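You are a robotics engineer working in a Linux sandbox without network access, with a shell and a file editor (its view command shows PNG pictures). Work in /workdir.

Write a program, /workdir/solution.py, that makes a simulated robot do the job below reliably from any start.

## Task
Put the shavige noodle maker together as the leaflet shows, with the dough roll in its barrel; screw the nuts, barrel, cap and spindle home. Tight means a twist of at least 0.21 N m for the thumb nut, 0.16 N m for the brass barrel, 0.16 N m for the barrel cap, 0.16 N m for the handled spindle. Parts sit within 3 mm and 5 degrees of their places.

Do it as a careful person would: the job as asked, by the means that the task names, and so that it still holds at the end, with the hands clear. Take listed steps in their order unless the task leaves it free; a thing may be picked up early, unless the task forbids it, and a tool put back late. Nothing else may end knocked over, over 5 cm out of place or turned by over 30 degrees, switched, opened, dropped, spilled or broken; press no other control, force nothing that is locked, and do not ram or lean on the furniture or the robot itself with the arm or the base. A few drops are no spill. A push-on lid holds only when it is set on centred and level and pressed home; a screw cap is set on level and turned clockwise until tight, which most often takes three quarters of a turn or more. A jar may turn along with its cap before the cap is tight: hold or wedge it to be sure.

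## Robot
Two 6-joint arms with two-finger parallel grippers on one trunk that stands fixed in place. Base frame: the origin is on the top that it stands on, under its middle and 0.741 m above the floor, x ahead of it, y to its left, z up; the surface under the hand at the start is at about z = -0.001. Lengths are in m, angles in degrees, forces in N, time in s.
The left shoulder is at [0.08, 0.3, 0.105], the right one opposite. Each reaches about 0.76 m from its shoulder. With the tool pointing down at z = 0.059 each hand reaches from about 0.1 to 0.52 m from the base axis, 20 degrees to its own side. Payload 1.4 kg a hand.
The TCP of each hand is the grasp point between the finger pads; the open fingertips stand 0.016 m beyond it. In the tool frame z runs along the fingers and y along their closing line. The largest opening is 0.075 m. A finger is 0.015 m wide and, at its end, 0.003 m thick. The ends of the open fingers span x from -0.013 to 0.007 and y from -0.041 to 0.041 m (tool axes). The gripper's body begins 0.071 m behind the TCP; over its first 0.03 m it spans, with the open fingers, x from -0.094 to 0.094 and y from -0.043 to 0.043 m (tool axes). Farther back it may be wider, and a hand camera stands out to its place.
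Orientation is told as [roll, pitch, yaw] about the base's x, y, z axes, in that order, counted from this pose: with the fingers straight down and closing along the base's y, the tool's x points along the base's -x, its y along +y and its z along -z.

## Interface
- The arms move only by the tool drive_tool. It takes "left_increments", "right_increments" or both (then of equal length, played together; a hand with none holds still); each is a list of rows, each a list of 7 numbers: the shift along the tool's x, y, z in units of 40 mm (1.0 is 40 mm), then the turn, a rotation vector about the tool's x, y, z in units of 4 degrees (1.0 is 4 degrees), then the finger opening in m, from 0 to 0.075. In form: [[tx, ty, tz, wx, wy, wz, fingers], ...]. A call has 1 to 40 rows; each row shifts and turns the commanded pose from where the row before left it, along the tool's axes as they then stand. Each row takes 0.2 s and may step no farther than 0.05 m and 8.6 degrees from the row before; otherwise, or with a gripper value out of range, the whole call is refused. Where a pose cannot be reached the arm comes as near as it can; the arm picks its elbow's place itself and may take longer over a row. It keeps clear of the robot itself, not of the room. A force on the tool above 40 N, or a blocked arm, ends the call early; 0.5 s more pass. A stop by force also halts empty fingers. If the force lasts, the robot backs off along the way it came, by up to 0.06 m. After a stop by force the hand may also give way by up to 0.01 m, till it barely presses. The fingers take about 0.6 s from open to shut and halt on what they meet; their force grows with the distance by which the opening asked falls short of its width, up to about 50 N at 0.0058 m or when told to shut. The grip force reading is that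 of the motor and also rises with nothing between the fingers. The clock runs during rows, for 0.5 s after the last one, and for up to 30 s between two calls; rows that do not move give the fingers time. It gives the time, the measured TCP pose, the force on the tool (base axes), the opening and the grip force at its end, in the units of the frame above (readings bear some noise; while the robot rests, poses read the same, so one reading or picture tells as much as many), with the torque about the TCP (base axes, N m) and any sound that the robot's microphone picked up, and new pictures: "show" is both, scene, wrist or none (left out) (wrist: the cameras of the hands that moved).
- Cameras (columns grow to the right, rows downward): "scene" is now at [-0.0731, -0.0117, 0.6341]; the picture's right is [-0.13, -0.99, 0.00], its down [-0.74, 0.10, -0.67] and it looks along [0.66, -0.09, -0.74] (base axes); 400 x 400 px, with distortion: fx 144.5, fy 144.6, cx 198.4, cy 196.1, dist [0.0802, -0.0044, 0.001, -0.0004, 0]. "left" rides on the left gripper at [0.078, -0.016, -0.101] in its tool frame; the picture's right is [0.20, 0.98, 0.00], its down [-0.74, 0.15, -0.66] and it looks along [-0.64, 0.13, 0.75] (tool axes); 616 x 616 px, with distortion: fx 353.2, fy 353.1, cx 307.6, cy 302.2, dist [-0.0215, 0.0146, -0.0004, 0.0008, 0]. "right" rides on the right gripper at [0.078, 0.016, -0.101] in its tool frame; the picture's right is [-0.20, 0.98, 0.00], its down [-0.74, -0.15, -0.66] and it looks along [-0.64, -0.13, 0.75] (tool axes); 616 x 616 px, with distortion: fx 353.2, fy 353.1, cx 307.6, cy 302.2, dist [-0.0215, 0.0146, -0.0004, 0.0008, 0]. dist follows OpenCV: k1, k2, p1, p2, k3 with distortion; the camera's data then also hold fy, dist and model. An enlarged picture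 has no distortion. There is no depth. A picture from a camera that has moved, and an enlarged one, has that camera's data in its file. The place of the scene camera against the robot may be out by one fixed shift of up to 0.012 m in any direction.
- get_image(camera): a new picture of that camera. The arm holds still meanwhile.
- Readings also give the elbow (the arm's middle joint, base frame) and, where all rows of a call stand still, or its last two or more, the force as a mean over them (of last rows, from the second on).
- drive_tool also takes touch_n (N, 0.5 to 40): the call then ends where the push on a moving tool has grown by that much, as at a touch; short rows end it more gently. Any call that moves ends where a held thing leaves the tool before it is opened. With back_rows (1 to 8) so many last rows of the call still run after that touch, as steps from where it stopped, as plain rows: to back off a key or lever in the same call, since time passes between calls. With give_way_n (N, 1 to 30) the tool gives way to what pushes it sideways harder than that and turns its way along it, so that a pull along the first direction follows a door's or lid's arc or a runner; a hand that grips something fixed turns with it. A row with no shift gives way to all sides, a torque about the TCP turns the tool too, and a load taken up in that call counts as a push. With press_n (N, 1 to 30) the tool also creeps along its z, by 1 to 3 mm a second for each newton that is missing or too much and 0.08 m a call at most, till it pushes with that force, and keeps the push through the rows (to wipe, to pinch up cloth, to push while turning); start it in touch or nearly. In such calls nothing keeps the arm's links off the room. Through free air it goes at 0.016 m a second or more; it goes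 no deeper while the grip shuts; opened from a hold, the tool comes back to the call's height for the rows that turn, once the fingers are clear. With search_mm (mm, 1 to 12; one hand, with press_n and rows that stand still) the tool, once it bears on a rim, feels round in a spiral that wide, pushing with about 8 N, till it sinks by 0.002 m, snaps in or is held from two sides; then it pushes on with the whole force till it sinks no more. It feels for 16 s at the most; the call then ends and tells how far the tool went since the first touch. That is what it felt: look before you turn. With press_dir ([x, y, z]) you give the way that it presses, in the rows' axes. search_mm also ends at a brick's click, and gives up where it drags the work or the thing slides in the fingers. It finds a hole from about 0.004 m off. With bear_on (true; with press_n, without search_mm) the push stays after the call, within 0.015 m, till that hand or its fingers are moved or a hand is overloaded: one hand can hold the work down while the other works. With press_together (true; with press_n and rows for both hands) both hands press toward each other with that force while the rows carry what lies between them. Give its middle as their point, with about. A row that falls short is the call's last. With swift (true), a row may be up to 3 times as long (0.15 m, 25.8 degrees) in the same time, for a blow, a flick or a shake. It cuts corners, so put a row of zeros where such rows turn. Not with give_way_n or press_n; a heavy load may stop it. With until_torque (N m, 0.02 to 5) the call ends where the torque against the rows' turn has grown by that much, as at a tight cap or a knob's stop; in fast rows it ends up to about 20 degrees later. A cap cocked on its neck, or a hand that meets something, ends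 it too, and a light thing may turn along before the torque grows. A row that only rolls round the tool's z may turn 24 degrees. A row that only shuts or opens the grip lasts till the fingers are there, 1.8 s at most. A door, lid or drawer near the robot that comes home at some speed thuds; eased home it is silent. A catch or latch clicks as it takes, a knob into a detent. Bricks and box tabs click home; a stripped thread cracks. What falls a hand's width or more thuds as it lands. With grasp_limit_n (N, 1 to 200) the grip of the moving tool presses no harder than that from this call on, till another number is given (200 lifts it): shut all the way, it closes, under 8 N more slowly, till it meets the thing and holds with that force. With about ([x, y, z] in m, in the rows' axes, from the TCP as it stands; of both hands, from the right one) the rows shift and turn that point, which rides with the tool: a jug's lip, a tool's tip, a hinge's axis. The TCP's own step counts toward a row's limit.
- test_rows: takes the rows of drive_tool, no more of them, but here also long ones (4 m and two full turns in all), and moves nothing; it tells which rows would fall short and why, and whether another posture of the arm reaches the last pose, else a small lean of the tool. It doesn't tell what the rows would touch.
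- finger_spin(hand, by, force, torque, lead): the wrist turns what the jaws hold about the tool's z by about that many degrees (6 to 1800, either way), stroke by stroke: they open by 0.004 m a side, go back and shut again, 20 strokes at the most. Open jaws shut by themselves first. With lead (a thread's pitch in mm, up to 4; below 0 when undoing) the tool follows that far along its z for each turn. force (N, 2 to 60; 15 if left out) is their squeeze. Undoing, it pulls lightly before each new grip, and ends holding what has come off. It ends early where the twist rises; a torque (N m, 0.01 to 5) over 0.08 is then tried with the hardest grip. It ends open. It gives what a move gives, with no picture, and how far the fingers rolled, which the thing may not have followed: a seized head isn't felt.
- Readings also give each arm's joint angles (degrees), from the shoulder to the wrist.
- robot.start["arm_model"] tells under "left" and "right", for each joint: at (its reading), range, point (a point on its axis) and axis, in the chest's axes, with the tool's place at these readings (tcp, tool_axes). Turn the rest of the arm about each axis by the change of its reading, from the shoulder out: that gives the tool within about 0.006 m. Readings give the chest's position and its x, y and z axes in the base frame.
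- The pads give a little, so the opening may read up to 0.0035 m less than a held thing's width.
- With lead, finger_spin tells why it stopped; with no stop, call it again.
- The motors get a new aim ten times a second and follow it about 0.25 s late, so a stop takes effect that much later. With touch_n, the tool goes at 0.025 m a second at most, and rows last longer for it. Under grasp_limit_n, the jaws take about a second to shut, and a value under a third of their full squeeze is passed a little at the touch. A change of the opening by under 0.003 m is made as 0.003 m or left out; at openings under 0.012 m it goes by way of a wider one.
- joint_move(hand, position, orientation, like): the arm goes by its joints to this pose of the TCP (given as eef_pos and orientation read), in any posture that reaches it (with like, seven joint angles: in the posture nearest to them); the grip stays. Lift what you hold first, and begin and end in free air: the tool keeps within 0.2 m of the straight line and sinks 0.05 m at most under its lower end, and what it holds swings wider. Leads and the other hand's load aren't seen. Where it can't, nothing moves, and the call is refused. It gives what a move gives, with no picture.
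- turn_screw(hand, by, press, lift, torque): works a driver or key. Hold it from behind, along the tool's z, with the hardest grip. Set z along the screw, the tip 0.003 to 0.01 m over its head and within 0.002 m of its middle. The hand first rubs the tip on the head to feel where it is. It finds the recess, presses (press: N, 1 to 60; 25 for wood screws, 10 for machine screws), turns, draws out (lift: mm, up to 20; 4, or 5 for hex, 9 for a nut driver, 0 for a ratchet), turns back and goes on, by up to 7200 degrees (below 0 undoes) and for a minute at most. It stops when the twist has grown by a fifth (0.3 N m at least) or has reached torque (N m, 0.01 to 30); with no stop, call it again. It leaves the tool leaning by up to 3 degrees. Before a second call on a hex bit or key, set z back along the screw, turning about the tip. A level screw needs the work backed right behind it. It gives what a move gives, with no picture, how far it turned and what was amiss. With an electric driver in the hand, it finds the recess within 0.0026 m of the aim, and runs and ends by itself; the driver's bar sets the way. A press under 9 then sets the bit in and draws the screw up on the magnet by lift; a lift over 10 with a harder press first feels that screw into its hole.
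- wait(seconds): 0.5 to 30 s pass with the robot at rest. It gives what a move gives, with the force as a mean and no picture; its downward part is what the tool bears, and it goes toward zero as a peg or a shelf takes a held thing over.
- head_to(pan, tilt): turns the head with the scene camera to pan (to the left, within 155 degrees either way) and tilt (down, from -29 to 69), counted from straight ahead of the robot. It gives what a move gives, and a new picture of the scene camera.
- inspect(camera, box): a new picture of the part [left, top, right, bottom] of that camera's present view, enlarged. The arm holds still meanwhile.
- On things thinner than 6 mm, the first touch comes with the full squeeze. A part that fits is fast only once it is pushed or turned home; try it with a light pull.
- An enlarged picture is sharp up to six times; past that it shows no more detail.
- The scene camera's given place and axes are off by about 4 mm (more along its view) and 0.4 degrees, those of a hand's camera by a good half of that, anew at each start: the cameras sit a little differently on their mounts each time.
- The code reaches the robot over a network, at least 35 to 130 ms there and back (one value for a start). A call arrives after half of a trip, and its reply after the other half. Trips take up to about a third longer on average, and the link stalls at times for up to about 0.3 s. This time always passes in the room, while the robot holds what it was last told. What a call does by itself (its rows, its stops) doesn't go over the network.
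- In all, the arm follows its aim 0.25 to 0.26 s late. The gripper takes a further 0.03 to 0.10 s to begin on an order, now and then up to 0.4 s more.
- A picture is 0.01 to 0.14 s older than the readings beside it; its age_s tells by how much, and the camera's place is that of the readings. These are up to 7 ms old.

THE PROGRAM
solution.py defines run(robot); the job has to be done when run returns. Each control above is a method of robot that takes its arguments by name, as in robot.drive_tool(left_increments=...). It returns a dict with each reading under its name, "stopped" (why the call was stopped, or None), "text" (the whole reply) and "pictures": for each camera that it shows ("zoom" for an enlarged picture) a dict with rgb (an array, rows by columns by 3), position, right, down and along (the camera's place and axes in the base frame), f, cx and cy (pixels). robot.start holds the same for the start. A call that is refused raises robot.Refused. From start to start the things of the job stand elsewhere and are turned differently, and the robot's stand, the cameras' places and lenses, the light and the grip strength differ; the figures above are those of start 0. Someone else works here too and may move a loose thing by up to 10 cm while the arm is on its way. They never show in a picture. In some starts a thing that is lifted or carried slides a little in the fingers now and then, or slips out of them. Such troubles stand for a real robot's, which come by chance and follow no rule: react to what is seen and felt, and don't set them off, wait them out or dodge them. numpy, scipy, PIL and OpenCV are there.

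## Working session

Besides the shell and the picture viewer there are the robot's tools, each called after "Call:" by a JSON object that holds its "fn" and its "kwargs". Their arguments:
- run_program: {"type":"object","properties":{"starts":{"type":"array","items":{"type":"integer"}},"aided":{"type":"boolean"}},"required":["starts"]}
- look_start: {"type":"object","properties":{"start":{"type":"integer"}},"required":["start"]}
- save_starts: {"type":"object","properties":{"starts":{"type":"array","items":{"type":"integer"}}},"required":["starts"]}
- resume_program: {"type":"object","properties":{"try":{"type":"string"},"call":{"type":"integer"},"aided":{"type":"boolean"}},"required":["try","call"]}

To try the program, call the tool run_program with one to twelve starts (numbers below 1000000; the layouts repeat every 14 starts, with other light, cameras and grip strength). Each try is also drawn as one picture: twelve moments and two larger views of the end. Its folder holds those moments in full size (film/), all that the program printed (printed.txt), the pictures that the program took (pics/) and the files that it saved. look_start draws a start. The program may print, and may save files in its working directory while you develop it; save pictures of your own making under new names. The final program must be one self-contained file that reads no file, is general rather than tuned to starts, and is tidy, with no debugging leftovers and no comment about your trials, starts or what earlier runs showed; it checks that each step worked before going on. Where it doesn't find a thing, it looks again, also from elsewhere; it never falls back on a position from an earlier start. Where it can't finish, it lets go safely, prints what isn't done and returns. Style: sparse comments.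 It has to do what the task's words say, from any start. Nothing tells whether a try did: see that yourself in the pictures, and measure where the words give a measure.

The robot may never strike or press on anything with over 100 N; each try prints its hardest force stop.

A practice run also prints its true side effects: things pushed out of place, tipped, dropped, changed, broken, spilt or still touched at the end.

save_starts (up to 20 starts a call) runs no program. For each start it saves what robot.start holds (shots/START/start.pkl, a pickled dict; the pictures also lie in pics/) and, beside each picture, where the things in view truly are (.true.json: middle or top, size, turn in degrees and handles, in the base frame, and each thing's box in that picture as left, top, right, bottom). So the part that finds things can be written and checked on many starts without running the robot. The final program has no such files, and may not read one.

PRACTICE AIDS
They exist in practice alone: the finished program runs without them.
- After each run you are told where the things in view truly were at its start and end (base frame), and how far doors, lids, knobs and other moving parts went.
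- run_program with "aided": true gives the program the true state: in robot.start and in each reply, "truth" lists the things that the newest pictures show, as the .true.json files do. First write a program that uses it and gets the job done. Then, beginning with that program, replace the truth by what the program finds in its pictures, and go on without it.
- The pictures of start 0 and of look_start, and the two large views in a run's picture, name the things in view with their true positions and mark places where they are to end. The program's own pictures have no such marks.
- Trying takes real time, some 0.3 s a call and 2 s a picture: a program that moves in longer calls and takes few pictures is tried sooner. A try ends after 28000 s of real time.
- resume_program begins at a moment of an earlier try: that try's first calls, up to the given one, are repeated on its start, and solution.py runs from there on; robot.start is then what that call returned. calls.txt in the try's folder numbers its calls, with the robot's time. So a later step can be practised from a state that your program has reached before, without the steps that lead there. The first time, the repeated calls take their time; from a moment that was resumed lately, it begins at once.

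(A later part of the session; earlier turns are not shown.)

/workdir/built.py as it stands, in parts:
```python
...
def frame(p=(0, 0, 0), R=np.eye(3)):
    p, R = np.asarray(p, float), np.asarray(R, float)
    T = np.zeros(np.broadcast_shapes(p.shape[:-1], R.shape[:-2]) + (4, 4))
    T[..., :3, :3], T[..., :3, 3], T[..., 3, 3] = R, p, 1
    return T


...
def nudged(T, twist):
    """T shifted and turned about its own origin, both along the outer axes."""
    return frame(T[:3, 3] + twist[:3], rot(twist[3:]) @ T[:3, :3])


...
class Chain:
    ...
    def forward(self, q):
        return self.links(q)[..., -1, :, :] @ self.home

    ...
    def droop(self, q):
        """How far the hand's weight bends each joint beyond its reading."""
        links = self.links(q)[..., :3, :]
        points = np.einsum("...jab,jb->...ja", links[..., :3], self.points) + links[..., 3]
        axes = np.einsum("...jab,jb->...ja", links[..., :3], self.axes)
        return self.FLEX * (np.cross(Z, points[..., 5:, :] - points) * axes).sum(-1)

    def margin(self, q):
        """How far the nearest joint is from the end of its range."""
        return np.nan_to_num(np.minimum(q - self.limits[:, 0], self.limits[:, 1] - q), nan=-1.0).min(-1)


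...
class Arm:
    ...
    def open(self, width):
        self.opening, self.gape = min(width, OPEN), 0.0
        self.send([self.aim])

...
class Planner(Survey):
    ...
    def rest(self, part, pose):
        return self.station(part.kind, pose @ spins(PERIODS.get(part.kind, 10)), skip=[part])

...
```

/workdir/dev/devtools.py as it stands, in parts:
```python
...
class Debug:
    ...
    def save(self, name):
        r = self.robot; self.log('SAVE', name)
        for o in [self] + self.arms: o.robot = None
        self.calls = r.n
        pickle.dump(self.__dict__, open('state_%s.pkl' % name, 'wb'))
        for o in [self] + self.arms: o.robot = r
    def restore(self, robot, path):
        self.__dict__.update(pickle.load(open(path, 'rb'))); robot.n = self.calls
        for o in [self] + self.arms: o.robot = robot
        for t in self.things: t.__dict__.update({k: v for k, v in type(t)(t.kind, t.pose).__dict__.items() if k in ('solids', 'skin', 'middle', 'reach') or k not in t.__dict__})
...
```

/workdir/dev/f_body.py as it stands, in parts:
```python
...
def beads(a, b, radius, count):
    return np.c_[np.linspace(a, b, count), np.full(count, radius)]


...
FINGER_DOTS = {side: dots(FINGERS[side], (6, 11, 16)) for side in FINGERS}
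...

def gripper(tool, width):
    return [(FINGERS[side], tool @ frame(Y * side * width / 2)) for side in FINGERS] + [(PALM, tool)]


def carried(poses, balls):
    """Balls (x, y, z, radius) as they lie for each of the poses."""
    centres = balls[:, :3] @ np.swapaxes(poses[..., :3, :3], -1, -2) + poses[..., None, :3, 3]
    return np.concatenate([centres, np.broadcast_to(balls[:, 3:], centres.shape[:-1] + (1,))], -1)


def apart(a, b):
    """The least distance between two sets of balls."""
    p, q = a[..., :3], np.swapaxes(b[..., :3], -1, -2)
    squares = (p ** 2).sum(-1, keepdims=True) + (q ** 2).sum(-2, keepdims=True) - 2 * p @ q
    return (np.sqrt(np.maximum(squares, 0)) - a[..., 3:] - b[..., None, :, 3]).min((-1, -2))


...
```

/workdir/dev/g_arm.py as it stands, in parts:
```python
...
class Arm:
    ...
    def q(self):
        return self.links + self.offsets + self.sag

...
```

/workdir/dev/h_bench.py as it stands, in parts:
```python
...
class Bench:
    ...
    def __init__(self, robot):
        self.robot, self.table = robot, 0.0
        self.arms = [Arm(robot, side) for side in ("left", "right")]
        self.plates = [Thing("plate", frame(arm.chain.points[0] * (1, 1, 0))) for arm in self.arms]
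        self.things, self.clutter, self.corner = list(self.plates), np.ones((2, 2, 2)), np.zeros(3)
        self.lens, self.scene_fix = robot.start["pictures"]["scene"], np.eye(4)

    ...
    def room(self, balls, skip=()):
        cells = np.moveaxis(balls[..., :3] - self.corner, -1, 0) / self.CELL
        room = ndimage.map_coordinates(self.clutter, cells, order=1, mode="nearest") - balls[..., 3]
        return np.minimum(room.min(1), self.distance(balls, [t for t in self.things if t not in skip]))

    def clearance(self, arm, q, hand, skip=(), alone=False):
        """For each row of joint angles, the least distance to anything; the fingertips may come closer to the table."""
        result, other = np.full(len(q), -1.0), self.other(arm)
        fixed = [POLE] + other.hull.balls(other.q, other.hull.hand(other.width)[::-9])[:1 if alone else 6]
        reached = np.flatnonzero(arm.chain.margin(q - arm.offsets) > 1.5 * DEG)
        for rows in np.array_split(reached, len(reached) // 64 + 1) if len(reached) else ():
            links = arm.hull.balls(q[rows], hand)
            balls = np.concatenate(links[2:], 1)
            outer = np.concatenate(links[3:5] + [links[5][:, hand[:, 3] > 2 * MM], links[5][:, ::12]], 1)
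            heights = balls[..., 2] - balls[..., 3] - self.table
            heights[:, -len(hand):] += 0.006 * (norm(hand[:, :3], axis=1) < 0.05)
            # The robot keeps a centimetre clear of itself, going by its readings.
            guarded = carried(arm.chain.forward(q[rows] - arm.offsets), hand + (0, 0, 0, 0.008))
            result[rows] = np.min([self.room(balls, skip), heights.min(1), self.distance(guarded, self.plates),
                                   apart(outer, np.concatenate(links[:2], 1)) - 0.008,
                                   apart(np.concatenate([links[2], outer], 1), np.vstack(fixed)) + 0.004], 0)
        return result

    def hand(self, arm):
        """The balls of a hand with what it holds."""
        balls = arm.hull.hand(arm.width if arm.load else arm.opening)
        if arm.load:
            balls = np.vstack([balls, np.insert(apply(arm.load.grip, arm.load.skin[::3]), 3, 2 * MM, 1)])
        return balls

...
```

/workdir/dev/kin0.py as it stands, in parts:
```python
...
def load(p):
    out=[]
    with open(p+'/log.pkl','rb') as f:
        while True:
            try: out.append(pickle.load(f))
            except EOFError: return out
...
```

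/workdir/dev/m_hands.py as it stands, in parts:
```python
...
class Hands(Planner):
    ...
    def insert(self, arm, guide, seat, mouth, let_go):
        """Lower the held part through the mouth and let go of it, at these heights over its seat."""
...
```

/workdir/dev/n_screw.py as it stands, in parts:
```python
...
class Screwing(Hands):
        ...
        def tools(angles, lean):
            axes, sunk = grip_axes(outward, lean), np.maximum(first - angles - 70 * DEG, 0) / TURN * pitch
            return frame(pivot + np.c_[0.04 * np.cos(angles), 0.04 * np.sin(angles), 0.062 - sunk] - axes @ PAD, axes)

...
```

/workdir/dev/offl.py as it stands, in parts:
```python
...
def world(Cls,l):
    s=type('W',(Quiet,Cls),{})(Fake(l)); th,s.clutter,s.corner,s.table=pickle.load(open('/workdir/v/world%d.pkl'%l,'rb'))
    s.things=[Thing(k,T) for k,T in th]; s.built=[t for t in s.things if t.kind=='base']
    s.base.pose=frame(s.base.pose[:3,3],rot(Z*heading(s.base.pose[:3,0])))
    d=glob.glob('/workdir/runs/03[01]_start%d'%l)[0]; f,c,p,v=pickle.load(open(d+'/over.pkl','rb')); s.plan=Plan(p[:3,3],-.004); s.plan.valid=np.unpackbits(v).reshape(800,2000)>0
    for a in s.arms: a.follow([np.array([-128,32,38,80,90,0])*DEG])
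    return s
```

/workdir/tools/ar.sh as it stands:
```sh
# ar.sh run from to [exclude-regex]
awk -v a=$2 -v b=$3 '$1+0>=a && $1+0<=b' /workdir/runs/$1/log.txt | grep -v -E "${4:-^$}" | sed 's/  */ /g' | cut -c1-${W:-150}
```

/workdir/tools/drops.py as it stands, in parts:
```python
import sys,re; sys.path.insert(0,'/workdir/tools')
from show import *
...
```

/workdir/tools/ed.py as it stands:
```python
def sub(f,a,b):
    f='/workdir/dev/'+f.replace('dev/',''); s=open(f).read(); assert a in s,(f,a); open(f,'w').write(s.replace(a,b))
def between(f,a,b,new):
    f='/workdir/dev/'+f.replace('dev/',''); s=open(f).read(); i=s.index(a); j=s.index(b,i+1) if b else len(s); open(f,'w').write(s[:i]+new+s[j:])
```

```bash
cd /workdir && cat dev/b_solids.py dev/c_shapes.py; cat tools/dry.py tools/par.sh dev/offl.py tools/sol_dev.py
```

```text
from a_geom import *


class Turned:
    """A solid of revolution. Profile rows: radius and height in mm, and how well that rim shows."""

    def __init__(self, profile, at=np.eye(4), flank=1.0):
        profile = np.array(profile, float)
        self.r, self.z, self.weight = profile[:, 0] * MM, profile[:, 1] * MM, profile[:, 2]
        self.dr, self.dz = np.roll(self.r, -1) - self.r, np.roll(self.z, -1) - self.z
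        self.normal = unit(np.c_[self.dz, -self.dr])
        self.at, self.back, self.flank = at, inv(at), flank
        self.middle = Z * (self.z.max() + self.z.min()) / 2
        self.reach = np.hypot(self.r.max(), np.ptp(self.z) / 2)

    def ring(self, r, z, angle):
        r, z, angle = np.broadcast_arrays(r, z, angle)
        return apply(self.at, np.c_[r * np.cos(angle), r * np.sin(angle), z])

    def edges(self, eye, step):
        """Rows of point, tangent and weight along the rims and flanks."""
        eye, rows = apply(self.back, eye), [np.zeros((0, 7))]
        lift = 2e-5 * unit(self.normal + np.roll(self.normal, 1, 0))
        for k in np.flatnonzero(self.weight):
            n = int(np.clip(2 * np.pi * self.r[k] / step, 10, 160))
            angle = np.arange(n) * 2 * np.pi / n
            along = np.c_[-np.sin(angle), np.cos(angle), 0 * angle] @ self.at[:3, :3].T
            rows.append(np.c_[self.ring(self.r[k] + lift[k, 0], self.z[k] + lift[k, 1], angle), along,
                              np.full(n, self.weight[k])])
        for k in np.flatnonzero((self.dz > 2.5 * MM) & (self.flank > 0)):
            nr, nz = self.normal[k]
            cos = (nr * self.r[k] - nz * (eye[2] - self.z[k])) / (nr * np.hypot(*eye[:2]) + 1e-12)
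            if abs(cos) < 1:
                n = max(2, int(self.dz[k] * np.hypot(*eye[:2]) / norm(eye) / step))
                s = (np.arange(n) + 0.5) / n
                for sign in (-1, 1):
                    p = self.ring(self.r[k] + s * self.dr[k] + 2e-5, self.z[k] + s * self.dz[k],
                                  heading(eye) + sign * np.arccos(cos))
                    rows.append(np.c_[p, np.tile(unit(p[-1] - p[0]), (n, 1)), np.full(n, self.flank)])
        return np.vstack(rows)

    def hides(self, eye, points):
        p = apply(self.back, points)
        d = apply(self.back, eye) - p
        hidden = norm(np.cross(p - self.middle, unit(d)), axis=1) < self.reach
        p, d = p[hidden].T[..., None], d[hidden].T[..., None]
        flat = self.dz == 0
        with np.errstate(all="ignore"):
            t = (self.z[flat] - p[2]) / d[2]
            s = (np.hypot(p[0] + t * d[0], p[1] + t * d[1]) - self.r[flat]) / self.dr[flat]
            hit = ((t > 0) & (t < 1) & (s >= 0) & (s <= 1)).any(1)
            z, dz, slope = self.z[~flat], self.dz[~flat], self.dr[~flat] / self.dz[~flat]
            r, dr = self.r[~flat] + slope * (p[2] - z), slope * d[2]
            a, b = d[0] ** 2 + d[1] ** 2 - dr ** 2, p[0] * d[0] + p[1] * d[1] - r * dr
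            root = np.sqrt(b ** 2 - a * (p[0] ** 2 + p[1] ** 2 - r ** 2))
            for t in ((root - b) / a, (-root - b) / a):
                s = (p[2] + t * d[2] - z) / dz
                hit |= ((t > 0) & (t < 1) & (s >= 0) & (s <= 1)).any(1)
        hidden[hidden] = hit
        return hidden

    def skin(self, step):
        rings = []
        for r, z, dr, dz, out in zip(self.r, self.z, self.dr, self.dz, 1e-4 * self.normal):
            n = int(np.ceil(np.hypot(dr, dz) / step)) if r + dr / 2 > 0 else 0
            for s in (np.arange(n) + 0.5) / max(n, 1):
                m = max(4, int(2 * np.pi * (r + s * dr) / step))
                rings.append(self.ring(r + s * dr + out[0], z + s * dz + out[1], np.arange(m) * 2 * np.pi / m))
        return np.vstack(rings)

    def distance(self, points):
        p = apply(self.back, points)
        r, z = np.hypot(p[..., :1], p[..., 1:2]) - self.r, p[..., 2:] - self.z
        s = np.clip((r * self.dr + z * self.dz) / (self.dr ** 2 + self.dz ** 2), 0, 1)
        crossings = ((z >= 0) != (z >= self.dz)) & ((r * self.dz - z * self.dr) * self.dz < 0)
        return np.hypot(r - s * self.dr, z - s * self.dz).min(-1) * (1 - 2 * (crossings.sum(-1) % 2))


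class Block:
    """A convex solid from its corners in mm; lines name the pairs of corners whose edges show."""

    def __init__(self, corners, at=np.eye(4), lines=()):
        self.corners = apply(at, np.array(corners, float) * MM)
        hull = ConvexHull(self.corners)
        self.planes, self.faces, self.lines = np.unique(hull.equations.round(7), axis=0), hull.simplices, lines

    def edges(self, eye, step):
        rows = [np.zeros((0, 7))]
        for line in self.lines:
            a, b = self.corners[list(line)]
            n = max(2, int(norm(b - a) / step))
            p = a + np.outer((np.arange(n) + 0.5) / n, b - a)
            rows.append(np.c_[p + 2e-3 * (p - self.corners.mean(0)), np.tile(unit(b - a), (n, 1)), np.ones(n)])
        return np.vstack(rows)

    def hides(self, eye, points):
        near, far = points @ self.planes[:, :3].T + self.planes[:, 3], self.planes @ np.r_[eye, 1]
        t = near / np.where(near == far, 1e-12, near - far)
        enter, leave = np.where(near > 0, t, 0).max(1), np.where(far > 0, t, 1).min(1)
        return (enter < leave) & ~((near > 0) & (far > 0)).any(1)

    def skin(self, step):
        points = [self.corners]
        for a, b, c in self.corners[self.faces]:
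            n = int(max(norm(b - a), norm(c - a), norm(c - b)) / step) + 1
            i, j = np.triu_indices(n + 1)
            points.append(a + np.outer(i / n, b - a) + np.outer(1 - j / n, c - a))
        points = np.vstack(points)
        return points[np.unique(np.round(points / step), axis=0, return_index=True)[1]]

    def distance(self, points):
        return (points @ self.planes[:, :3].T + self.planes[:, 3]).max(-1)


class Group:
    """Solids set at a pose within a larger body."""

    def __init__(self, solids, at):
        self.solids, self.at, self.back = solids, at, inv(at)

    def edges(self, eye, step):
        rows = np.vstack([s.edges(apply(self.back, eye), step) for s in self.solids])
        return np.c_[apply(self.at, rows[:, :3]), rows[:, 3:6] @ self.at[:3, :3].T, rows[:, 6]]

    def hides(self, eye, points):
        return hidden([(self.solids, self.at)], eye, points)


def box(xs, ys, zs):
    return [(x, y, z) for x in xs for y in ys for z in zs]


def hidden(bodies, eye, points):
    """Which points lie behind one of the bodies, given as (solids, pose)."""
    mask = np.zeros(len(points), bool)
    for solids, pose in bodies:
        back = inv(pose)
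        local_eye, local = apply(back, eye), apply(back, points)
        for solid in solids:
            mask[~mask] = solid.hides(local_eye, local[~mask])
    return mask
from b_solids import *

THIRDS = [frame(R=rot(Z * a * DEG)) for a in (0, 120, 240)]
STUDS = [T @ frame((0.066, 0, 0)) for T in THIRDS]
ACROSS = frame((0, 0, 0.0665), rot(Y * np.pi / 2))
SHAPES = {
    "base": [Turned([(0, 0, 0), (84, 0, 0), (85, 1.3, .4), (85, 10, 1), (83, 12, .5), (0, 12, 0)]),
             Turned([(32.1, 12.1, .4), (36.8, 12.1, .3), (36.8, 15.3, 0), (36.2, 16, .5), (33.6, 16, .5),
                     (32.1, 14.4, .5)], flank=0)]
    + [Turned([(0, 12.1, 0), (4, 12.1, .5), (4, 77.5, 0), (0, 77.5, 0)], T, .7) for T in STUDS]
    + [Turned([(0, 77.5, 0), (4, 77.5, 3), (4, 93, 0), (3, 95, 3), (0, 95, 0)], T, 3) for T in STUDS],
    "cup": [Turned([(0, 0, 0), (29.5, 0, .3), (31, 1.6, .5), (31, 29.2, .4), (30.4, 30, 1), (29, 30, .5),
                    (28.3, 29.2, .4), (28.3, 2.7, 0), (0, 2.7, 0)], flank=.3)],
    "leg": [Turned([(4.65, 1.5, 1), (6.15, 0, .5), (11.4, 0, .3), (12, 0.6, 1), (12, 59.3, .5), (11.4, 60, .5),
                    (6.15, 60, .5), (4.65, 58.5, 1)])],
    "collar": [Turned([(18, 0, 0), (29.7, 0.3, 1), (29.7, 8, 1), (24.6, 8, 0), (24.6, 19, .3), (24, 20, .5),
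                       (22.4, 20, .3), (21.2, 19, .5), (21.2, 16, 0), (18, 16, .5)])]
    + [Turned([(4.8, 0.3, .5), (13, 0.3, 1), (13, 7.4, 1), (12.4, 8, 0), (5.4, 8, 0), (4.8, 7.4, 2)], T) for T in STUDS]
    + [Block(box((28, 57), (-8.8, 8.8), (0.3, 7.2)), T, [(0, 4), (1, 5), (2, 6), (3, 7)]) for T in THIRDS],
    "nut": [Turned([(4.4, 1, .3), (5.4, 0, .5), (8.3, 0, .5), (9, 0.7, .2), (9, 5, 0), (13.3, 5, .6), (13.85, 5.7, .3),
                    (13.85, 15.2, .2), (13.27, 16, 1), (4.85, 16, .6), (4.4, 15.4, .6)], flank=.2)],
    "sieve": [Turned([(0, 0, 0), (19.5, 0, .3), (20.5, 1, .4), (20.5, 12, 1), (17.5, 12, .5), (17.5, 3, 0), (0, 3, 0)],
                     flank=.2)],
    "barrel": [Turned([(26, 0, .5), (29.3, 0.2, 1), (29.3, 12.3, .5), (28.6, 12.5, 0), (28.6, 15.2, 0), (27.9, 16, .5),
                       (24.5, 16.1, .5), (24.5, 74.5, 0), (24, 75, 1), (22.5, 75, .5), (21.5, 74, 1),
                       (21.5, 12, 0), (26, 12, 0)])],
    "dough": [Turned([(0, 0, 0), (15, 0, 0), (18, 3, 1), (19, 6.4, 0), (19, 32.4, 0), (18, 36, 1), (0, 36, 0)])],
    "piston": [Turned([(0, 0, 0), (19, 0, .3), (20.5, 1.5, 1), (20.5, 13, 1), (19.5, 14, .5), (0, 14, 0)]),
               Turned([(0, 14, 0), (7, 14, 0), (7, 24.5, 1), (6, 25.5, 1), (0, 25.5, 0)], flank=.2)],
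    "cap": [Turned([(26, 0, .5), (29.3, 0.7, 1), (29.3, 20.5, .4), (28.9, 21, 0), (28.9, 24.2, .6), (28.2, 25, 1),
                    (12, 25, .2), (12, 40.2, .6), (11.3, 41, 1), (8, 41, .5), (6.65, 39.3, 1), (6.65, 21, 0),
                    (26, 21, 0)])],
    "holder": [Turned([(0, 0, 0), (25.75, 0.5, 1), (25.75, 35, 1), (24.75, 36, 0), (7.75, 36, .5), (6.75, 35, 1),
                       (6.75, 6, 0), (0, 6, 0)])],
    "spindle": [Turned([(0, -52, 0), (5, -52, 1), (7.5, -48.75, 0), (8.3, -31, 0), (7, -10, 0), (7, 10, 0),
                        (8.3, 31, 0), (7.5, 48.75, 0), (5, 52, 1), (0, 52, 0)], ACROSS),
                Turned([(0, 0, 0), (5, 0, 1), (6, 1, 0), (6, 56.5, 0), (10, 56.5, 1), (10, 75, .5), (8, 77, .5),
                        (0, 77, 0)], flank=.7)],
    "saucer": [Turned([(0, 0, 0), (40, 0, .3), (40, 4, 1), (0, 4, 0)], flank=0)],
    "plate": [Block(box((-36, 36), (-100, 100), (0, 20)))],
}
# dry run of the whole job on the kinematic stand-in with perfect vision
import sys,traceback; sys.path.insert(0,'/workdir/dev')
from offl import *
class F: pass
class Dry(Job):
    def look(s,*a): return None
    def cross_check(s,arm,g):
        m=arm.load.centre; a,b=(unit(s.camera(x)[:3,3]-m) for x in (arm,arm.load.witness)); s.wit='wit az%.0f el%.0f d%.2f'%(abs(wrap(heading(a)-heading(b)))/DEG,np.arcsin(b[2])/DEG,norm(s.camera(arm.load.witness)[:3,3]-m))
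    wit='NO WITNESS'
    def match(s,t,view,prior,guesses=(),anchor=None,thorough=0):
        f=F(); f.pose=t.pose.copy(); f.score=f.seen=1.; return f
    def pick(s,arm,part,n): s.robot.grip=s.holds[part.kind].widths[n]-.001; super().pick(arm,part,n)
    def embrace(s,arc,*a): s.robot.grip=arc.band[2]*MM-.001; super().embrace(arc,*a)
    def tighten(s,arc,kind,pitch): arc.arm.shut(50); arc.sweep(arc.yaw-20*DEG,.7,pitch); arc.strain(.4); return True
Arm.FRICTION=Arm.PLAY=np.zeros(6)
for l in map(int,sys.argv[1:]):
    t0=time.time(); s=world(Dry,l); out=[]
    s.log=lambda *a: a[0]=='move' and (abs(a[5])>35 or a[2]=='stop') and out.append('%s%s %s l%d'%(a[1][:4],'*' if a[2]=='stop' else '','LR'[a[3]],a[5])) or a[0]=='wrench' and out.append(str(np.round(a[2:])))
    for k,p in (('sieve',(.143,-.377)),('piston',(.138,-.402))):
        if s.missing([k]): s.things.append(Thing(k,frame((*p,s.table))))
    try:
        for st in STEPS: s.step(*st)
        s.clear_hands()
    except Exception: print(traceback.format_exc()[-900:])
    print(l,' | '.join(out),s.wit,'cpu %.0fs sim %.0fs calls %d'%(time.time()-t0,s.robot.t,s.robot.n))
#!/bin/bash
# par.sh script : run script on layouts 0-13 in two processes
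export OMP_NUM_THREADS=1 OPENBLAS_NUM_THREADS=1
python $1 0 1 2 3 4 5 6 > /tmp/p0.txt 2>&1 &
python $1 7 8 9 10 11 12 13 > /tmp/p1.txt 2>&1; wait; cat /tmp/p0.txt /tmp/p1.txt
import importlib, glob, os
globals().update(vars(importlib.import_module(sorted(os.path.basename(f)[:-3] for f in glob.glob('/workdir/dev/?_*.py'))[-1])))
from devtools import *
from fake import Fake
from aid import KIND, all_truth
def plan(l):
    d=glob.glob('/workdir/runs/03[01]_start%d'%l)[0]; f,c,p,v=pickle.load(open(d+'/over.pkl','rb')); P=Plan(p[:3,3],-.004); P.rgb=cv2.imread(d+'/over.png')[...,::-1].copy()
    P.valid=np.unpackbits(v).reshape(800,2000)>0
    return P.finish()
class Quiet:
    def log(s,*a): pass
    debug=debug_plan=save=log
def world(Cls,l):
    s=type('W',(Quiet,Cls),{})(Fake(l)); th,s.clutter,s.corner,s.table=pickle.load(open('/workdir/v/world%d.pkl'%l,'rb'))
    s.things=[Thing(k,T) for k,T in th]; s.built=[t for t in s.things if t.kind=='base']
    s.base.pose=frame(s.base.pose[:3,3],rot(Z*heading(s.base.pose[:3,0])))
    d=glob.glob('/workdir/runs/03[01]_start%d'%l)[0]; f,c,p,v=pickle.load(open(d+'/over.pkl','rb')); s.plan=Plan(p[:3,3],-.004); s.plan.valid=np.unpackbits(v).reshape(800,2000)>0
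    for a in s.arms: a.follow([np.array([-128,32,38,80,90,0])*DEG])
    return s
import sys, traceback, json; sys.path.insert(0,'/workdir/dev')
import o_job, m_hands
from o_job import *
from devtools import *
START=os.getcwd().split('start')[-1].split('_')[0]
INJ=json.load(open('/workdir/inject.json')).get(START,{})
if 'witness' in INJ: m_hands.WITNESSED=tuple(BANDS)
class E(Job,Debug):
    def travel(s,arm,goal):
        if arm.load and s.done in INJ.get('drop',[]):
            INJ['drop'].remove(s.done); way=s.route(arm,goal)
            arm.follow([arm.q+(way[0]-arm.q)*.25]); arm.opening=OPEN; arm.follow([arm.q+(way[0]-arm.q)*.3])
            arm.shut(20); arm.unload(); raise Trouble('injected drop')
        return super().travel(arm,goal)
watch(Arm)
def run(robot):
    t=time.time(); o_job.Job=E; r=Rec(robot)
    try:
        if 'resume' in INJ:
            e=E.__new__(E); e.restore(r,'/workdir/runs/'+INJ['resume']); e.holds={k:Holds(k,e.arms[0].hull) for k in BANDS}
            for step in STEPS[e.done:INJ.get('until',14)]:
                e.log('STEP',e.done,step[0]); e.persist(7,e.step,*step); e.save(str(e.done))
            e.persist(4,e.clear_hands)
        else: o_job.run(r)
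    except Exception as x:
        open('log.txt','a').write(traceback.format_exc()); print('CRASH',repr(x)[:150])
    for l in open('log.txt'):
        if 'TROUBLE' in l: print(l.strip()[:110])
```

```bash
cd /workdir && cp -r dev bak/dev_ctx10a && cat tools/ed.py && cat dev/devtools.py && cat dev/fake.py && cat tools/build.py
```

```text
def sub(f,a,b):
    f='/workdir/dev/'+f.replace('dev/',''); s=open(f).read(); assert a in s,(f,a); open(f,'w').write(s.replace(a,b))
def between(f,a,b,new):
    f='/workdir/dev/'+f.replace('dev/',''); s=open(f).read(); i=s.index(a); j=s.index(b,i+1) if b else len(s); open(f,'w').write(s[:i]+new+s[j:])
import os, time, pickle
from d_vision import *
np.set_printoptions(precision=2, suppress=True, linewidth=200)
U = np.r_[[MM] * 3, [DEG] * 3]


class Rec:
    """robot wrapper: counts calls, logs (pictures as png refs are in pics/)"""
    def __init__(s, robot):
        s.r = robot; s.start = robot.start; s.Refused = robot.Refused; s.n = 0; s.t = 0; s.truth = []; s.real = 0; s.last = robot.start
        s.f = open('calls.log', 'w')
    def __getattr__(s, n):
        if n.startswith('__'): raise AttributeError(n)
        def f(**k):
            s.n += 1; t = time.time()
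            r = getattr(s.r, n)(**k); s.real += time.time() - t
            s.t = r.get('time', s.t); s.truth = r.get('truth') or s.truth; s.last = r
            extra = [l for l in r['text'].split('\n') if not l.startswith(('time', 'left_', 'right_', 'chest', 'head', 'left joints', 'right joints', 'truth'))]
            print(s.n, s.t, n, {a: (len(b) if a.endswith('increments') else b) for a, b in k.items()}, r.get('stopped'), ' | '.join(extra)[:300], file=s.f, flush=True)
            return r
        return f


def overlay(view, bodies, sz=420, gamma=.7):
    ls = [Outline(s, T, view, 7) for s, T in bodies]; px = np.vstack([l.pixels for l in ls] + [np.zeros((0, 2))])
    H, W = view.rgb.shape[:2]; s = sz / max(W, H)
    im = cv2.resize((255 * (view.rgb / 255.) ** gamma).astype(np.uint8), None, fx=s, fy=s, interpolation=cv2.INTER_AREA)
    for l, c in zip(ls, [(255, 0, 0), (0, 255, 0), (0, 255, 255), (255, 0, 255)] * 20):
        for u in (l.pixels + .5) * s - .5: cv2.circle(im, tuple(np.round(u * 16).astype(int)), 9, c, -1, cv2.LINE_AA, 4)
    return im


class Debug:
    def log(self, *a):
        with open('log.txt', 'a') as f:
            if isinstance(a[-1], ValueError): import traceback; f.write(traceback.format_exc()); a += ('VALUEERROR',)
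            print('%d %.0fs' % (self.robot.n, self.robot.t), *[round(float(x), 2) if isinstance(x, (float, np.floating)) else x for x in a], file=f)
    def debug(self, tag, view, things, fit):
        os.makedirs('dbg', exist_ok=True)
        first = things[0]; rel = [(t.kind, inv(first.pose) @ t.pose) for t in things]
        others = [(t.kind, t.pose) for t in self.things if t not in things and norm(t.pose[:3, 3] - first.pose[:3, 3]) < .2]
        name = 'dbg/%04d_%s_%s' % (self.robot.n, tag, first.kind)
        self.log('  ', tag, first.kind, 'score %.2f seen %.2f' % (fit.score, fit.seen), gap(first.pose, fit.pose) / U)
        pickle.dump(dict(jpg=cv2.imencode('.jpg', view.rgb, [cv2.IMWRITE_JPEG_QUALITY, 97, cv2.IMWRITE_JPEG_SAMPLING_FACTOR, cv2.IMWRITE_JPEG_SAMPLING_FACTOR_444])[1], f=view.f, centre=view.centre, pose=view.pose,
                         screens=[T for _, T in view.screens], rel=rel, others=others, guess=first.pose, fit=fit.pose, score=fit.score, truth=self.robot.truth), open(name + '.pkl', 'wb'))
    def save(self, name):
        r = self.robot; self.log('SAVE', name)
        for o in [self] + self.arms: o.robot = None
        self.calls = r.n
        pickle.dump(self.__dict__, open('state_%s.pkl' % name, 'wb'))
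        for o in [self] + self.arms: o.robot = r
    def restore(self, robot, path):
        self.__dict__.update(pickle.load(open(path, 'rb'))); robot.n = self.calls
        for o in [self] + self.arms: o.robot = robot
        for t in self.things: t.__dict__.update({k: v for k, v in type(t)(t.kind, t.pose).__dict__.items() if k in ('solids', 'skin', 'middle', 'reach') or k not in t.__dict__})
    def debug_plan(self, plan):
        os.makedirs('dbg', exist_ok=True); im = plan.rgb.copy()
        for t in self.things:
            for u in Outline(t.solids, t.pose, plan, 4).pixels.round().astype(int): im[u[1], u[0]] = (255, 0, 0)
        r, c = np.nonzero(plan.valid[::8, ::8]); cv2.imwrite('dbg/%04d_plan.jpg' % self.robot.n, im[r.min() * 8:r.max() * 8, c.min() * 8:c.max() * 8, ::-1])
        pickle.dump((cv2.imencode('.jpg', plan.rgb, [cv2.IMWRITE_JPEG_QUALITY, 97, cv2.IMWRITE_JPEG_SAMPLING_FACTOR, cv2.IMWRITE_JPEG_SAMPLING_FACTOR_444])[1], plan.f, plan.table, plan.pose, np.packbits(plan.valid), [(t.kind, t.pose) for t in self.things]), open('dbg/%04d.plan' % self.robot.n, 'wb'))


def watch(Arm):
    """log aim - motors after every send"""
    send = Arm.send
    def spy(self, aims, **o):
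        try: return send(self, aims, **o)
        finally:
            if hasattr(self.robot, 'f'):
                a = np.asarray(aims)[-1]
                print('    lag', (a - self.motors) / DEG, gap(self.chain.forward(self.motors), self.chain.forward(a)) / U, 'q', (self.motors / DEG).round(), 'F', self.force, file=self.robot.f, flush=True)
    Arm.send = spy
"""Offline stand-in: kinematic robot without pictures."""
from i_sight import *
import pickle
class Fake:
    class Refused(Exception): pass
    def __init__(s,layout):
        s.start=pickle.load(open('/workdir/shots/%d/start.pkl'%layout,'rb')); s.state={k:v for k,v in s.start.items() if k.startswith(('left_','right_'))}; s.n=0; s.t=0; s.truth=[]
        s.ch={k:Chain(s.start['arm_model'][k],s.start['chest position']) for k in ('left','right')}
    def drive_tool(s,**k):
        s.n+=1
        for side in ('left','right'):
            rows=k.get(side+'_increments')
            if not rows: continue
            T=frame(s.state[side+'_eef_pos'],Rotation.from_euler('xyz',s.state[side+'_orientation'],degrees=True).as_matrix()@DOWN)
            m=3 if k.get('swift') else 1
            for r in np.array(rows):
                assert norm(r[:3])*.04<=.05*m and norm(r[3:6])*4<=8.6*m and 0<=r[6]<=.075
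                T=T@frame(r[:3]*.04,rot(r[3:6]*4*DEG))
            s.t+=.2*len(rows)+.6
            s.state[side+'_eef_pos']=T[:3,3]; s.state[side+'_orientation']=Rotation.from_matrix(T[:3,:3]@DOWN).as_euler('xyz',degrees=True); s.state[side+'_joint angles']=np.insert(s.ch[side].inverse(T)/DEG,2,0); s.state[side+'_width']=r[6] if r[6] else getattr(s,'grip',0)
        return dict(s.state,stopped=None,text='')
    def joint_move(s,**k): return dict(s.state,stopped=None,text='')
# concatenate dev/?_*.py into one file without the logging
import glob,re,ast,sys
out=[]
for f in sorted(glob.glob('/workdir/dev/?_*.py')):
    s=open(f).read()
    s=re.sub(r'^from \w_\w+ import \*\n+','',s)
    out.append(s.strip('\n'))
s='\n\n\n'.join(out)+'\n'
s=re.sub(r'^ *self\.(log|debug|debug_plan|save)\(.*\n','',s,flags=re.M)
s=re.sub(r'^.*# DEV\n','',s,flags=re.M)
ast.parse(s)
dest=sys.argv[1] if len(sys.argv)>1 else '/workdir/built.py'
open(dest,'w').write(s)
print(len(s.split('\n')),'lines')
for k,l in enumerate(s.split('\n'),1):
    if len(l)>120: print(k,len(l),l.strip()[:60])
```

```bash
cd /workdir && cat > /tmp/e1.py <<'E'
import sys; sys.path.insert(0,'/workdir/tools')
from ed import *
sub('f_body.py','''

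def gripper(tool, width):''','''# The robot refuses a move that, by its readings, brings these balls of a finger and of an arm's foot together.
KNUCKLES = np.array([(-2.3, 0.4, 6.7, 12), (1.4, 9.9, -34.6, 12), (-31.7, 5.1, -25.7, 13)]) * MM
FOOT = beads((0, -0.07, 0.041), (0, 0.07, 0.041), 0.042, 15)


def gripper(tool, width):''')
sub('h_bench.py','''        self.things, self.clutter''','''        self.feet = np.vstack([carried(plate.pose, FOOT) for plate in self.plates])
        self.things, self.clutter''')
sub('h_bench.py','''        reached = np.flatnonzero(arm.chain.margin(q - arm.offsets) > 1.5 * DEG)
''','''        knuckles = KNUCKLES + FINGER_DOTS[-1][0] - hand[0]
        knuckles = np.vstack([knuckles, knuckles * (1, -1, 1, 1)])
        reached = np.flatnonzero(arm.chain.margin(q - arm.offsets) > 1.5 * DEG)
''')
between('h_bench.py','''            # The robot keeps a centimetre''','''                                   apart(outer, np.conc''','''            read = inv(arm.chain.stand) @ arm.chain.forward(q[rows] - arm.offsets - arm.chain.droop(q[rows]))
            result[rows] = np.min([self.room(balls, skip), heights.min(1), apart(carried(read, knuckles), self.feet),
''')
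E
python /tmp/e1.py && sed -n 20,32p dev/f_body.py && sed -n 54,76p dev/h_bench.py
cat > /tmp/g1.py <<'E'
import sys; sys.path.insert(0,'/workdir/dev')
from offl import *
for run,l,k,kind in (('042_start20',6,5,'nut'),('042_start20',6,7,'nut'),('042_start22',8,12,'cap')):
    s=world(Job,l); feet=s.feet; Debug.restore(s,s.robot,'/workdir/runs/%s/state_%d.pkl'%(run,k)); s.feet=feet
    print(run,[ (gap(np.eye(4),a.chain.stand)/TWIST,a.offsets/DEG) for a in s.arms])
    for t in s.things:
        if t.kind==kind and t not in s.built:
            st=s.rest(t,t.pose); h=s.holds[kind]
            leans=np.arctan2(-h.tools[:,2,0],-h.tools[:,2,2])/DEG
            print(t.centre/MM)
            for side in (0,1): print('  ',side,[(int(leans[i]),round(st.best[side,i],1)) for i in np.argsort(st.best[side])[:9] if st.best[side,i]<1e9])
E
OMP_NUM_THREADS=1 python /tmp/g1.py; sh tools/ar.sh 042_start20 356 470 'miss|arrived|held|target' | head -70
```

```text
OPEN = 0.075
TIP = 0.012 * Z
FINGERS = {side: finger(side) for side in (-1, 1)}
PALM = [Block(box((-91, 9), (-46, 46), (-80, -60))), Block(box((-100, -12), (-32, 32), (-190, -80)))]
FINGER_DOTS = {side: dots(FINGERS[side], (6, 11, 16)) for side in FINGERS}
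PALM_DOTS = dots(PALM[:1], (16,))
POLE = np.vstack([beads((0, 0, 0.02), (0, 0, 0.08), 0.062, 3), beads((0, 0, 0.1), (-0.02, 0, 0.6), 0.04, 14)])
# The robot refuses a move that, by its readings, brings these balls of a finger and of an arm's foot together.
KNUCKLES = np.array([(-2.3, 0.4, 6.7, 12), (1.4, 9.9, -34.6, 12), (-31.7, 5.1, -25.7, 13)]) * MM
FOOT = beads((0, -0.07, 0.041), (0, 0.07, 0.041), 0.042, 15)


        cells = np.moveaxis(balls[..., :3] - self.corner, -1, 0) / self.CELL
        room = ndimage.map_coordinates(self.clutter, cells, order=1, mode="nearest") - balls[..., 3]
        return np.minimum(room.min(1), self.distance(balls, [t for t in self.things if t not in skip]))

    def clearance(self, arm, q, hand, skip=(), alone=False):
        """For each row of joint angles, the least distance to anything; the fingertips may come closer to the table."""
        result, other = np.full(len(q), -1.0), self.other(arm)
        fixed = [POLE] + other.hull.balls(other.q, other.hull.hand(other.width)[::-9])[:1 if alone else 6]
        knuckles = KNUCKLES + FINGER_DOTS[-1][0] - hand[0]
        knuckles = np.vstack([knuckles, knuckles * (1, -1, 1, 1)])
        reached = np.flatnonzero(arm.chain.margin(q - arm.offsets) > 1.5 * DEG)
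        for rows in np.array_split(reached, len(reached) // 64 + 1) if len(reached) else ():
            links = arm.hull.balls(q[rows], hand)
            balls = np.concatenate(links[2:], 1)
            outer = np.concatenate(links[3:5] + [links[5][:, hand[:, 3] > 2 * MM], links[5][:, ::12]], 1)
            heights = balls[..., 2] - balls[..., 3] - self.table
            heights[:, -len(hand):] += 0.006 * (norm(hand[:, :3], axis=1) < 0.05)
            read = inv(arm.chain.stand) @ arm.chain.forward(q[rows] - arm.offsets - arm.chain.droop(q[rows]))
            result[rows] = np.min([self.room(balls, skip), heights.min(1), apart(carried(read, knuckles), self.feet),
                                   apart(outer, np.concatenate(links[:2], 1)) - 0.008,
                                   apart(np.concatenate([links[2], outer], 1), np.vstack(fixed)) + 0.004], 0)
        return result

042_start20 [(array([-6.98, -1.77, -0.84, -0.08, -0.93, -0.33]), array([ 0.  ,  0.08,  0.48, -1.27,  1.7 ,  1.07])), (array([-3.02,  0.05,  0.92, -0.06, -1.62, -0.28]), array([ 0.  ,  0.74,  1.25, -2.29, -1.38, -5.77]))]
[ 89.18 181.46   3.46]
   0 [(-22, np.float64(1.0)), (-22, np.float64(1.4)), (-29, np.float64(1.7)), (-29, np.float64(1.9)), (-15, np.float64(2.7)), (-15, np.float64(4.5)), (-7, np.float64(4.6)), (-7, np.float64(5.2)), (-37, np.float64(8.1))]
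   1 [(37, np.float64(2.7)), (37, np.float64(3.1)), (45, np.float64(3.3)), (45, np.float64(3.6)), (29, np.float64(5.6)), (-29, np.float64(11.6)), (-22, np.float64(12.0)), (-15, np.float64(13.0)), (29, np.float64(13.3))]
[137.87 119.21   3.82]
   0 [(0, np.float64(0.2)), (0, np.float64(0.2)), (7, np.float64(0.3)), (7, np.float64(0.3)), (-7, np.float64(0.3)), (-7, np.float64(0.3)), (15, np.float64(0.5)), (15, np.float64(0.5)), (-15, np.float64(0.5))]
   1 [(7, np.float64(0.8)), (7, np.float64(0.8)), (15, np.float64(0.9)), (15, np.float64(0.9)), (22, np.float64(1.1)), (22, np.float64(1.2)), (0, np.float64(1.4)), (0, np.float64(1.4)), (29, np.float64(1.5))]
[446.91  61.21   3.6 ]
   0 [(15, np.float64(1.1)), (15, np.float64(1.1)), (7, np.float64(1.2)), (7, np.float64(1.2)), (22, np.float64(1.3)), (22, np.float64(1.3)), (29, np.float64(1.6)), (29, np.float64(1.7)), (-7, np.float64(2.0))]
   1 [(22, np.float64(1.9)), (22, np.float64(2.0)), (29, np.float64(2.4)), (29, np.float64(2.4)), (37, np.float64(2.9)), (37, np.float64(2.9)), (-22, np.float64(3.3)), (-22, np.float64(3.3)), (45, np.float64(3.7))]
042_start20 [(array([-6.98, -1.77, -0.84, -0.08, -0.93, -0.33]), array([ 0.  ,  0.08,  0.48, -1.27,  1.7 ,  1.07])), (array([-3.02,  0.05,  0.92, -0.06, -1.62, -0.28]), array([ 0.  ,  0.74,  1.25, -2.29, -1.38, -5.77]))]
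[ 89.18 181.46   3.46]
   0 [(-22, np.float64(1.0)), (-22, np.float64(1.4)), (-29, np.float64(1.7)), (-29, np.float64(1.9)), (-15, np.float64(2.7)), (-15, np.float64(4.5)), (-7, np.float64(4.6)), (-7, np.float64(5.2)), (-37, np.float64(8.1))]
   1 [(37, np.float64(2.7)), (37, np.float64(3.1)), (45, np.float64(3.3)), (45, np.float64(3.6)), (29, np.float64(5.0)), (29, np.float64(11.4)), (-37, np.float64(11.4)), (-29, np.float64(11.6)), (-22, np.float64(12.0))]
042_start22 [(array([-4.38,  1.6 , -0.37, -0.06, -0.25,  0.01]), array([ 0.  , -0.59, -0.03, -0.94,  0.54,  1.01])), (array([ 5.16, -2.27,  0.37, -0.14, -1.2 , -0.65]), array([ 0.  ,  0.14,  0.94, -1.19, -2.9 , -1.06]))]
[  59.76 -162.7    19.16]
   0 [(37, np.float64(2.2)), (29, np.float64(2.7)), (45, np.float64(2.7)), (22, np.float64(15.9))]
   1 [(-7, np.float64(1.3)), (-15, np.float64(1.7)), (-22, np.float64(2.2)), (0, np.float64(2.7)), (-29, np.float64(3.0)), (-37, np.float64(5.6))]
356 666s gauge nut score 0.85 seen 0.99 [-0.41 -0.45 0.66 0.06 0.6 -0. ]
356 666s height 0.62
356 666s SAVE 7
356 666s STEP 7 nut
356 666s move nut goal 1 lean 30.0 27.0 cost 4.15 0.21 1.93 0.0
362 690s check nut score 0.87 seen 1.00 [-1.32 -2.37 -0.35 -0.35 0.46 0. ]
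363 691s TROUBLE the right arm comes too near the robot
364 693s move nut goal 1 lean 22.5 27.0 cost 7.83 0.23 0.89 0.0
367 696s check nut score 0.89 seen 1.00 [-0.06 0.77 0.18 0.03 -0.15 -0. ]
368 698s TROUBLE the right arm comes too near the robot
368 698s move nut goal 1 lean 22.5 27.0 cost 13.49 0.23 0.89 0.0
371 711s check nut score 0.89 seen 1.00 [-0.05 0.2 1.06 0.1 0.06 0. ]
372 713s TROUBLE the right arm comes too near the robot
373 714s move nut goal 0 lean -37.5 27.0 cost 8.31 0.21 8.11 0.0
379 746s check nut score 0.89 seen 0.97 [ 0.62 3.05 0.92 0.31 -0.22 -0. ]
381 750s TROUBLE the left arm comes too near the robot
382 754s move nut goal 1 lean 30.0 27.0 cost 19.41 0.21 1.93 0.0
388 787s check nut score 0.87 seen 1.00 [-0.65 -3.99 -2.12 -0.5 0.31 -0. ]
389 789s TROUBLE the right arm comes too near the robot
390 790s move nut goal 0 lean -30.0 27.0 cost 12.99 3.21 3.83 0.0
396 823s check nut score 0.89 seen 0.97 [ 1.07 3.84 2.04 0.46 -0.37 0. ]
398 827s check nut score 0.88 seen 1.00 [-0.57 0.63 0.74 0.03 0.39 -0. ]
400 830s shut 26.0
405 838s align [ 1.34 -0.58 2.09 -1.16 0.77 -0. ]
407 839s align [ 1.06 -0.66 1.59 -0.79 0.41 -0. ]
409 840s align [-0.02 1.39 -0.75 0.05 0.29 -0. ]
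411 841s align [-0.3 0.04 -1.1 -0.3 1.39 -0. ]
413 842s enter [ 0.03 -0.22 6.55 -0.35 -0.25 0. ] [ 1.2 -1. 2. ]
414 843s lowered [-0.24 -0.64 -1.27 0.01 0.14 -0. ] [ 2.5 -8.2 3.3]
417 846s gauge nut score 0.81 seen 0.99 [-0.06 -0.17 1.58 -1.33 0.48 -0. ]
417 846s off seat nut [0.12 0.14 9.08] 1.41
417 846s height 7.5
417 846s wind nut right 5.0 -70.14 159.86
428 878s stroke 1930.41 26.2 [-1.75 -1.26 11.6 ] [8.1 5.8 2.1] [ 0.03 -0.09 0.11]
432 888s stroke 1700.6 26.8 [-1.58 -1.07 10.91] [5.7 4.1 1.5] [-0.12 -0.02 0.09]
436 900s stroke 1470.88 26.9 [-2.6 -0.8 11.29] [4.7 2.4 0.3] [ 0.15 -0.18 0.08]
440 910s stroke 1241.24 26.2 [-2.32 -0.32 10.6 ] [5.4 3.7 0.9] [ 0.01 -0.1 0.1 ]
444 920s stroke 1011.4 26.9 [-2.03 -1.46 10.51] [0.6 0.7 0.1] [-0.02 -0.14 0.09]
448 931s stroke 781.48 26.3 [-1.83 -1.86 11.01] [4.9 3.4 1.8] [ 0. -0.09 0.09]
452 940s stroke 551.76 26.6 [-1.33 -1.8 10.61] [8. 6.7 1.7] [-0.07 -0.02 0.07]
456 951s stroke 322.14 27.1 [-1.64 -1.83 10.71] [4.2 3.7 1.5] [ 0.02 -0.2 0.09]
460 962s stroke 92.51 26.3 [-1.97 -2.1 9.61] [ 1.2 1.9 -0.6] [ 0.08 -0.32 0.08]
464 970s stroke 45.14 26.9 [ 0.38 -2.16 9.82] [-6.3 -5.3 0.3] [ 0.07 -0.17 0.08]
470 980s strain nut 0.51 104.89
470 980s stroke -9.83 26.5 [-0.3 0.66 11.01] [-0.4 -0.3 0.1] [0.02 0.23 0.51]
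```

```bash
cd /workdir && cat > /tmp/g2.py <<'E'
import sys; sys.path.insert(0,'/workdir/dev')
from offl import *
C=[]
for f in sorted(glob.glob('/workdir/runs/0[34]*/state_0.pkl')):
    try: d=pickle.load(open(f,'rb'))
    except Exception as e: continue
    for a in d['arms']:
        C.append(np.r_[gap(frame(a.chain.points[0]),a.chain.stand@frame(a.chain.points[0]))/TWIST,a.offsets/DEG])
C=np.array(C); print(len(C)); print(C.mean(0)); print(C.std(0)); print(C.min(0)); print(C.max(0)); np.save('/workdir/v/calibs.npy',C)
for l in range(14):
    th=pickle.load(open('/workdir/v/world%d.pkl'%l,'rb'))[0]
    for k,T in th:
        p=T[:3,3]; d=norm([p[0]-.06,max(abs(abs(p[1])-.3)-.07,0)])
        if k!='plate' and d<.12: print(l,k,p/MM,round(d/MM))
E
OMP_NUM_THREADS=1 python /tmp/g2.py
```

```text
54
[-1.22  0.4   0.66  0.03 -0.84 -0.03  0.   -0.1   0.31 -1.14 -0.24 -0.39]
[8.53 2.05 2.11 0.25 0.37 0.29 0.   0.32 0.42 2.32 1.42 2.14]
[-20.4   -3.53  -6.04  -0.51  -1.62  -0.89  -0.    -0.84  -0.67  -5.9   -3.02  -5.77]
[15.97  4.79  6.75  0.85  0.12  0.76 -0.    0.74  1.69  4.49  2.61  3.02]
0 cap [ 149.62 -187.1     2.18] 99
2 sieve [  69.34 -451.2    -2.04] 82
2 nut [ 120.35 -190.23   -2.56] 72
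3 nut [149.19 188.9    5.56] 98
4 barrel [ 146.88 -373.97   21.44] 87
4 nut [ 155.49 -172.1    -7.8 ] 112
5 sieve [ 163.51 -239.88    6.61] 104
5 nut [ 172.15 -383.      5.6 ] 113
6 nut [ 88.01 182.38  -8.46] 55
7 piston [ 165.05 -375.45    4.73] 105
7 nut [133.55 251.93   3.95] 74
7 nut [ 55.1  129.07   4.04] 101
8 cap [  66.58 -168.5    -0.79] 62
8 leg [144.01 264.47  -0.57] 84
9 cup [ 152.58 -188.89   -4.47] 101
9 sieve [ 164.   -335.45   -3.38] 104
12 cup [ 147.5  -423.57    1.62] 103
13 nut [168.48 223.79  -5.36] 109
```

```bash
cd /workdir && cat > /tmp/g3.py <<'E'
import sys; sys.path.insert(0,'/workdir/dev')
from offl import *
C=np.load('/workdir/v/calibs.npy'); rng=np.random.default_rng(0)
def setcal(s):
    out=[]
    for a,p in zip(s.arms,s.plates):
        c=C[rng.integers(len(C))]; a.offsets=c[6:]*DEG; a.chain.stand=nudged(frame(a.chain.points[0]),c[:6]*TWIST)@frame(-a.chain.points[0])
        p=min([t for t in s.things if t.kind=='plate'],key=lambda t:norm(t.centre-a.chain.points[0])); p.pose=a.chain.stand@frame(a.chain.points[0]*(1,1,0)); out.append(round(c[0]))
    return out
for l in map(int,sys.argv[1:]):
    s=world(Job,l)
    for t in s.things:
        p=t.centre; d=norm([p[0]-.06,max(abs(abs(p[1])-.3)-.07,0)])
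        if t.kind in BANDS and d<.09:
            R=[]
            for k in range(20):
                o=setcal(s); st=s.rest(t,t.pose); h=s.holds[t.kind]
                leans=np.arctan2(-h.tools[:,2,0],-h.tools[:,2,2])/DEG
                R.append('%d:%.0f/%.0f'%(o[p[1]<0],*(st.best+h.costs).min(1)))
            print(l,t.kind,' '.join(R))
E
export OMP_NUM_THREADS=1; (python /tmp/g3.py 6 8 4 & python /tmp/g3.py 2 7; wait) 2>&1 | tail -20
```

```text
Traceback (most recent call last):
  File "/tmp/g3.py", line 19, in <module>
    R.append('%d:%.0f/%.0f'%(o[p[1]<0],*(st.best+h.costs).min(1)))
                             ~^^^^^^^^
TypeError: list indices must be integers or slices, not numpy.bool
Traceback (most recent call last):
  File "/tmp/g3.py", line 19, in <module>
    R.append('%d:%.0f/%.0f'%(o[p[1]<0],*(st.best+h.costs).min(1)))
                             ~^^^^^^^^
TypeError: list indices must be integers or slices, not numpy.bool
```

```bash
cd /workdir && sed -i 's/o\[p\[1\]<0\]/o[int(p[1]<0)]/' /tmp/g3.py; export OMP_NUM_THREADS=1; (python /tmp/g3.py 6 8 4 & python /tmp/g3.py 2 7; wait) 2>&1 | tail -20
```

```text
6 nut 0:inf/inf 6:inf/7 7:inf/4 1:12/5 -2:inf/10 -16:11/4 6:inf/6 8:inf/18 8:inf/13 -9:14/4 7:7/5 -4:3/5 -1:inf/inf 1:8/8 -20:inf/18 0:inf/7 1:12/inf -3:inf/13 1:12/inf -15:inf/10
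8 cap -3:2/1 7:3/6 -4:3/6 8:inf/4 5:3/inf 2:2/2 -15:10/1 8:2/4 -8:10/1 -16:9/1 -8:2/1 -1:2/1 -16:2/6 1:3/6 14:3/5 7:10/6 -1:3/5 -4:2/10 -6:inf/inf -4:inf/1
8 leg -4:4/3 3:19/3 1:11/3 6:inf/3 -20:2/3 -16:3/3 7:19/3 1:11/4 -13:3/3 2:16/3 -1:19/3 -16:3/3 -6:5/3 1:10/7 -4:4/3 -9:5/3 14:inf/3 -4:9/3 1:11/3 -20:2/3
2 sieve 8:inf/1 7:inf/1 -13:inf/1 1:inf/1 -6:inf/1 -6:inf/1 -6:inf/1 2:inf/1 1:inf/1 -6:inf/1 -5:inf/1 1:inf/1 14:inf/1 -3:inf/1 2:inf/1 -2:inf/1 14:inf/1 1:inf/1 7:inf/1 -4:inf/1
2 nut -3:2/6 7:3/11 -4:3/6 8:8/11 5:3/11 2:2/6 -15:4/1 8:2/11 -8:3/2 -16:3/1 -8:2/2 -1:3/6 -16:3/1 1:2/8 14:2/inf 7:3/11 -1:2/6 -4:3/6 -6:16/4 -4:8/5
7 nut -4:3/4 3:6/4 1:6/inf 6:8/5 -20:2/5 -16:2/5 7:8/6 1:6/inf -13:2/6 2:5/5 -1:6/9 -16:2/5 -6:3/6 1:6/inf -4:3/3 -9:3/6 14:inf/13 -4:3/6 1:6/5 -20:2/4
```

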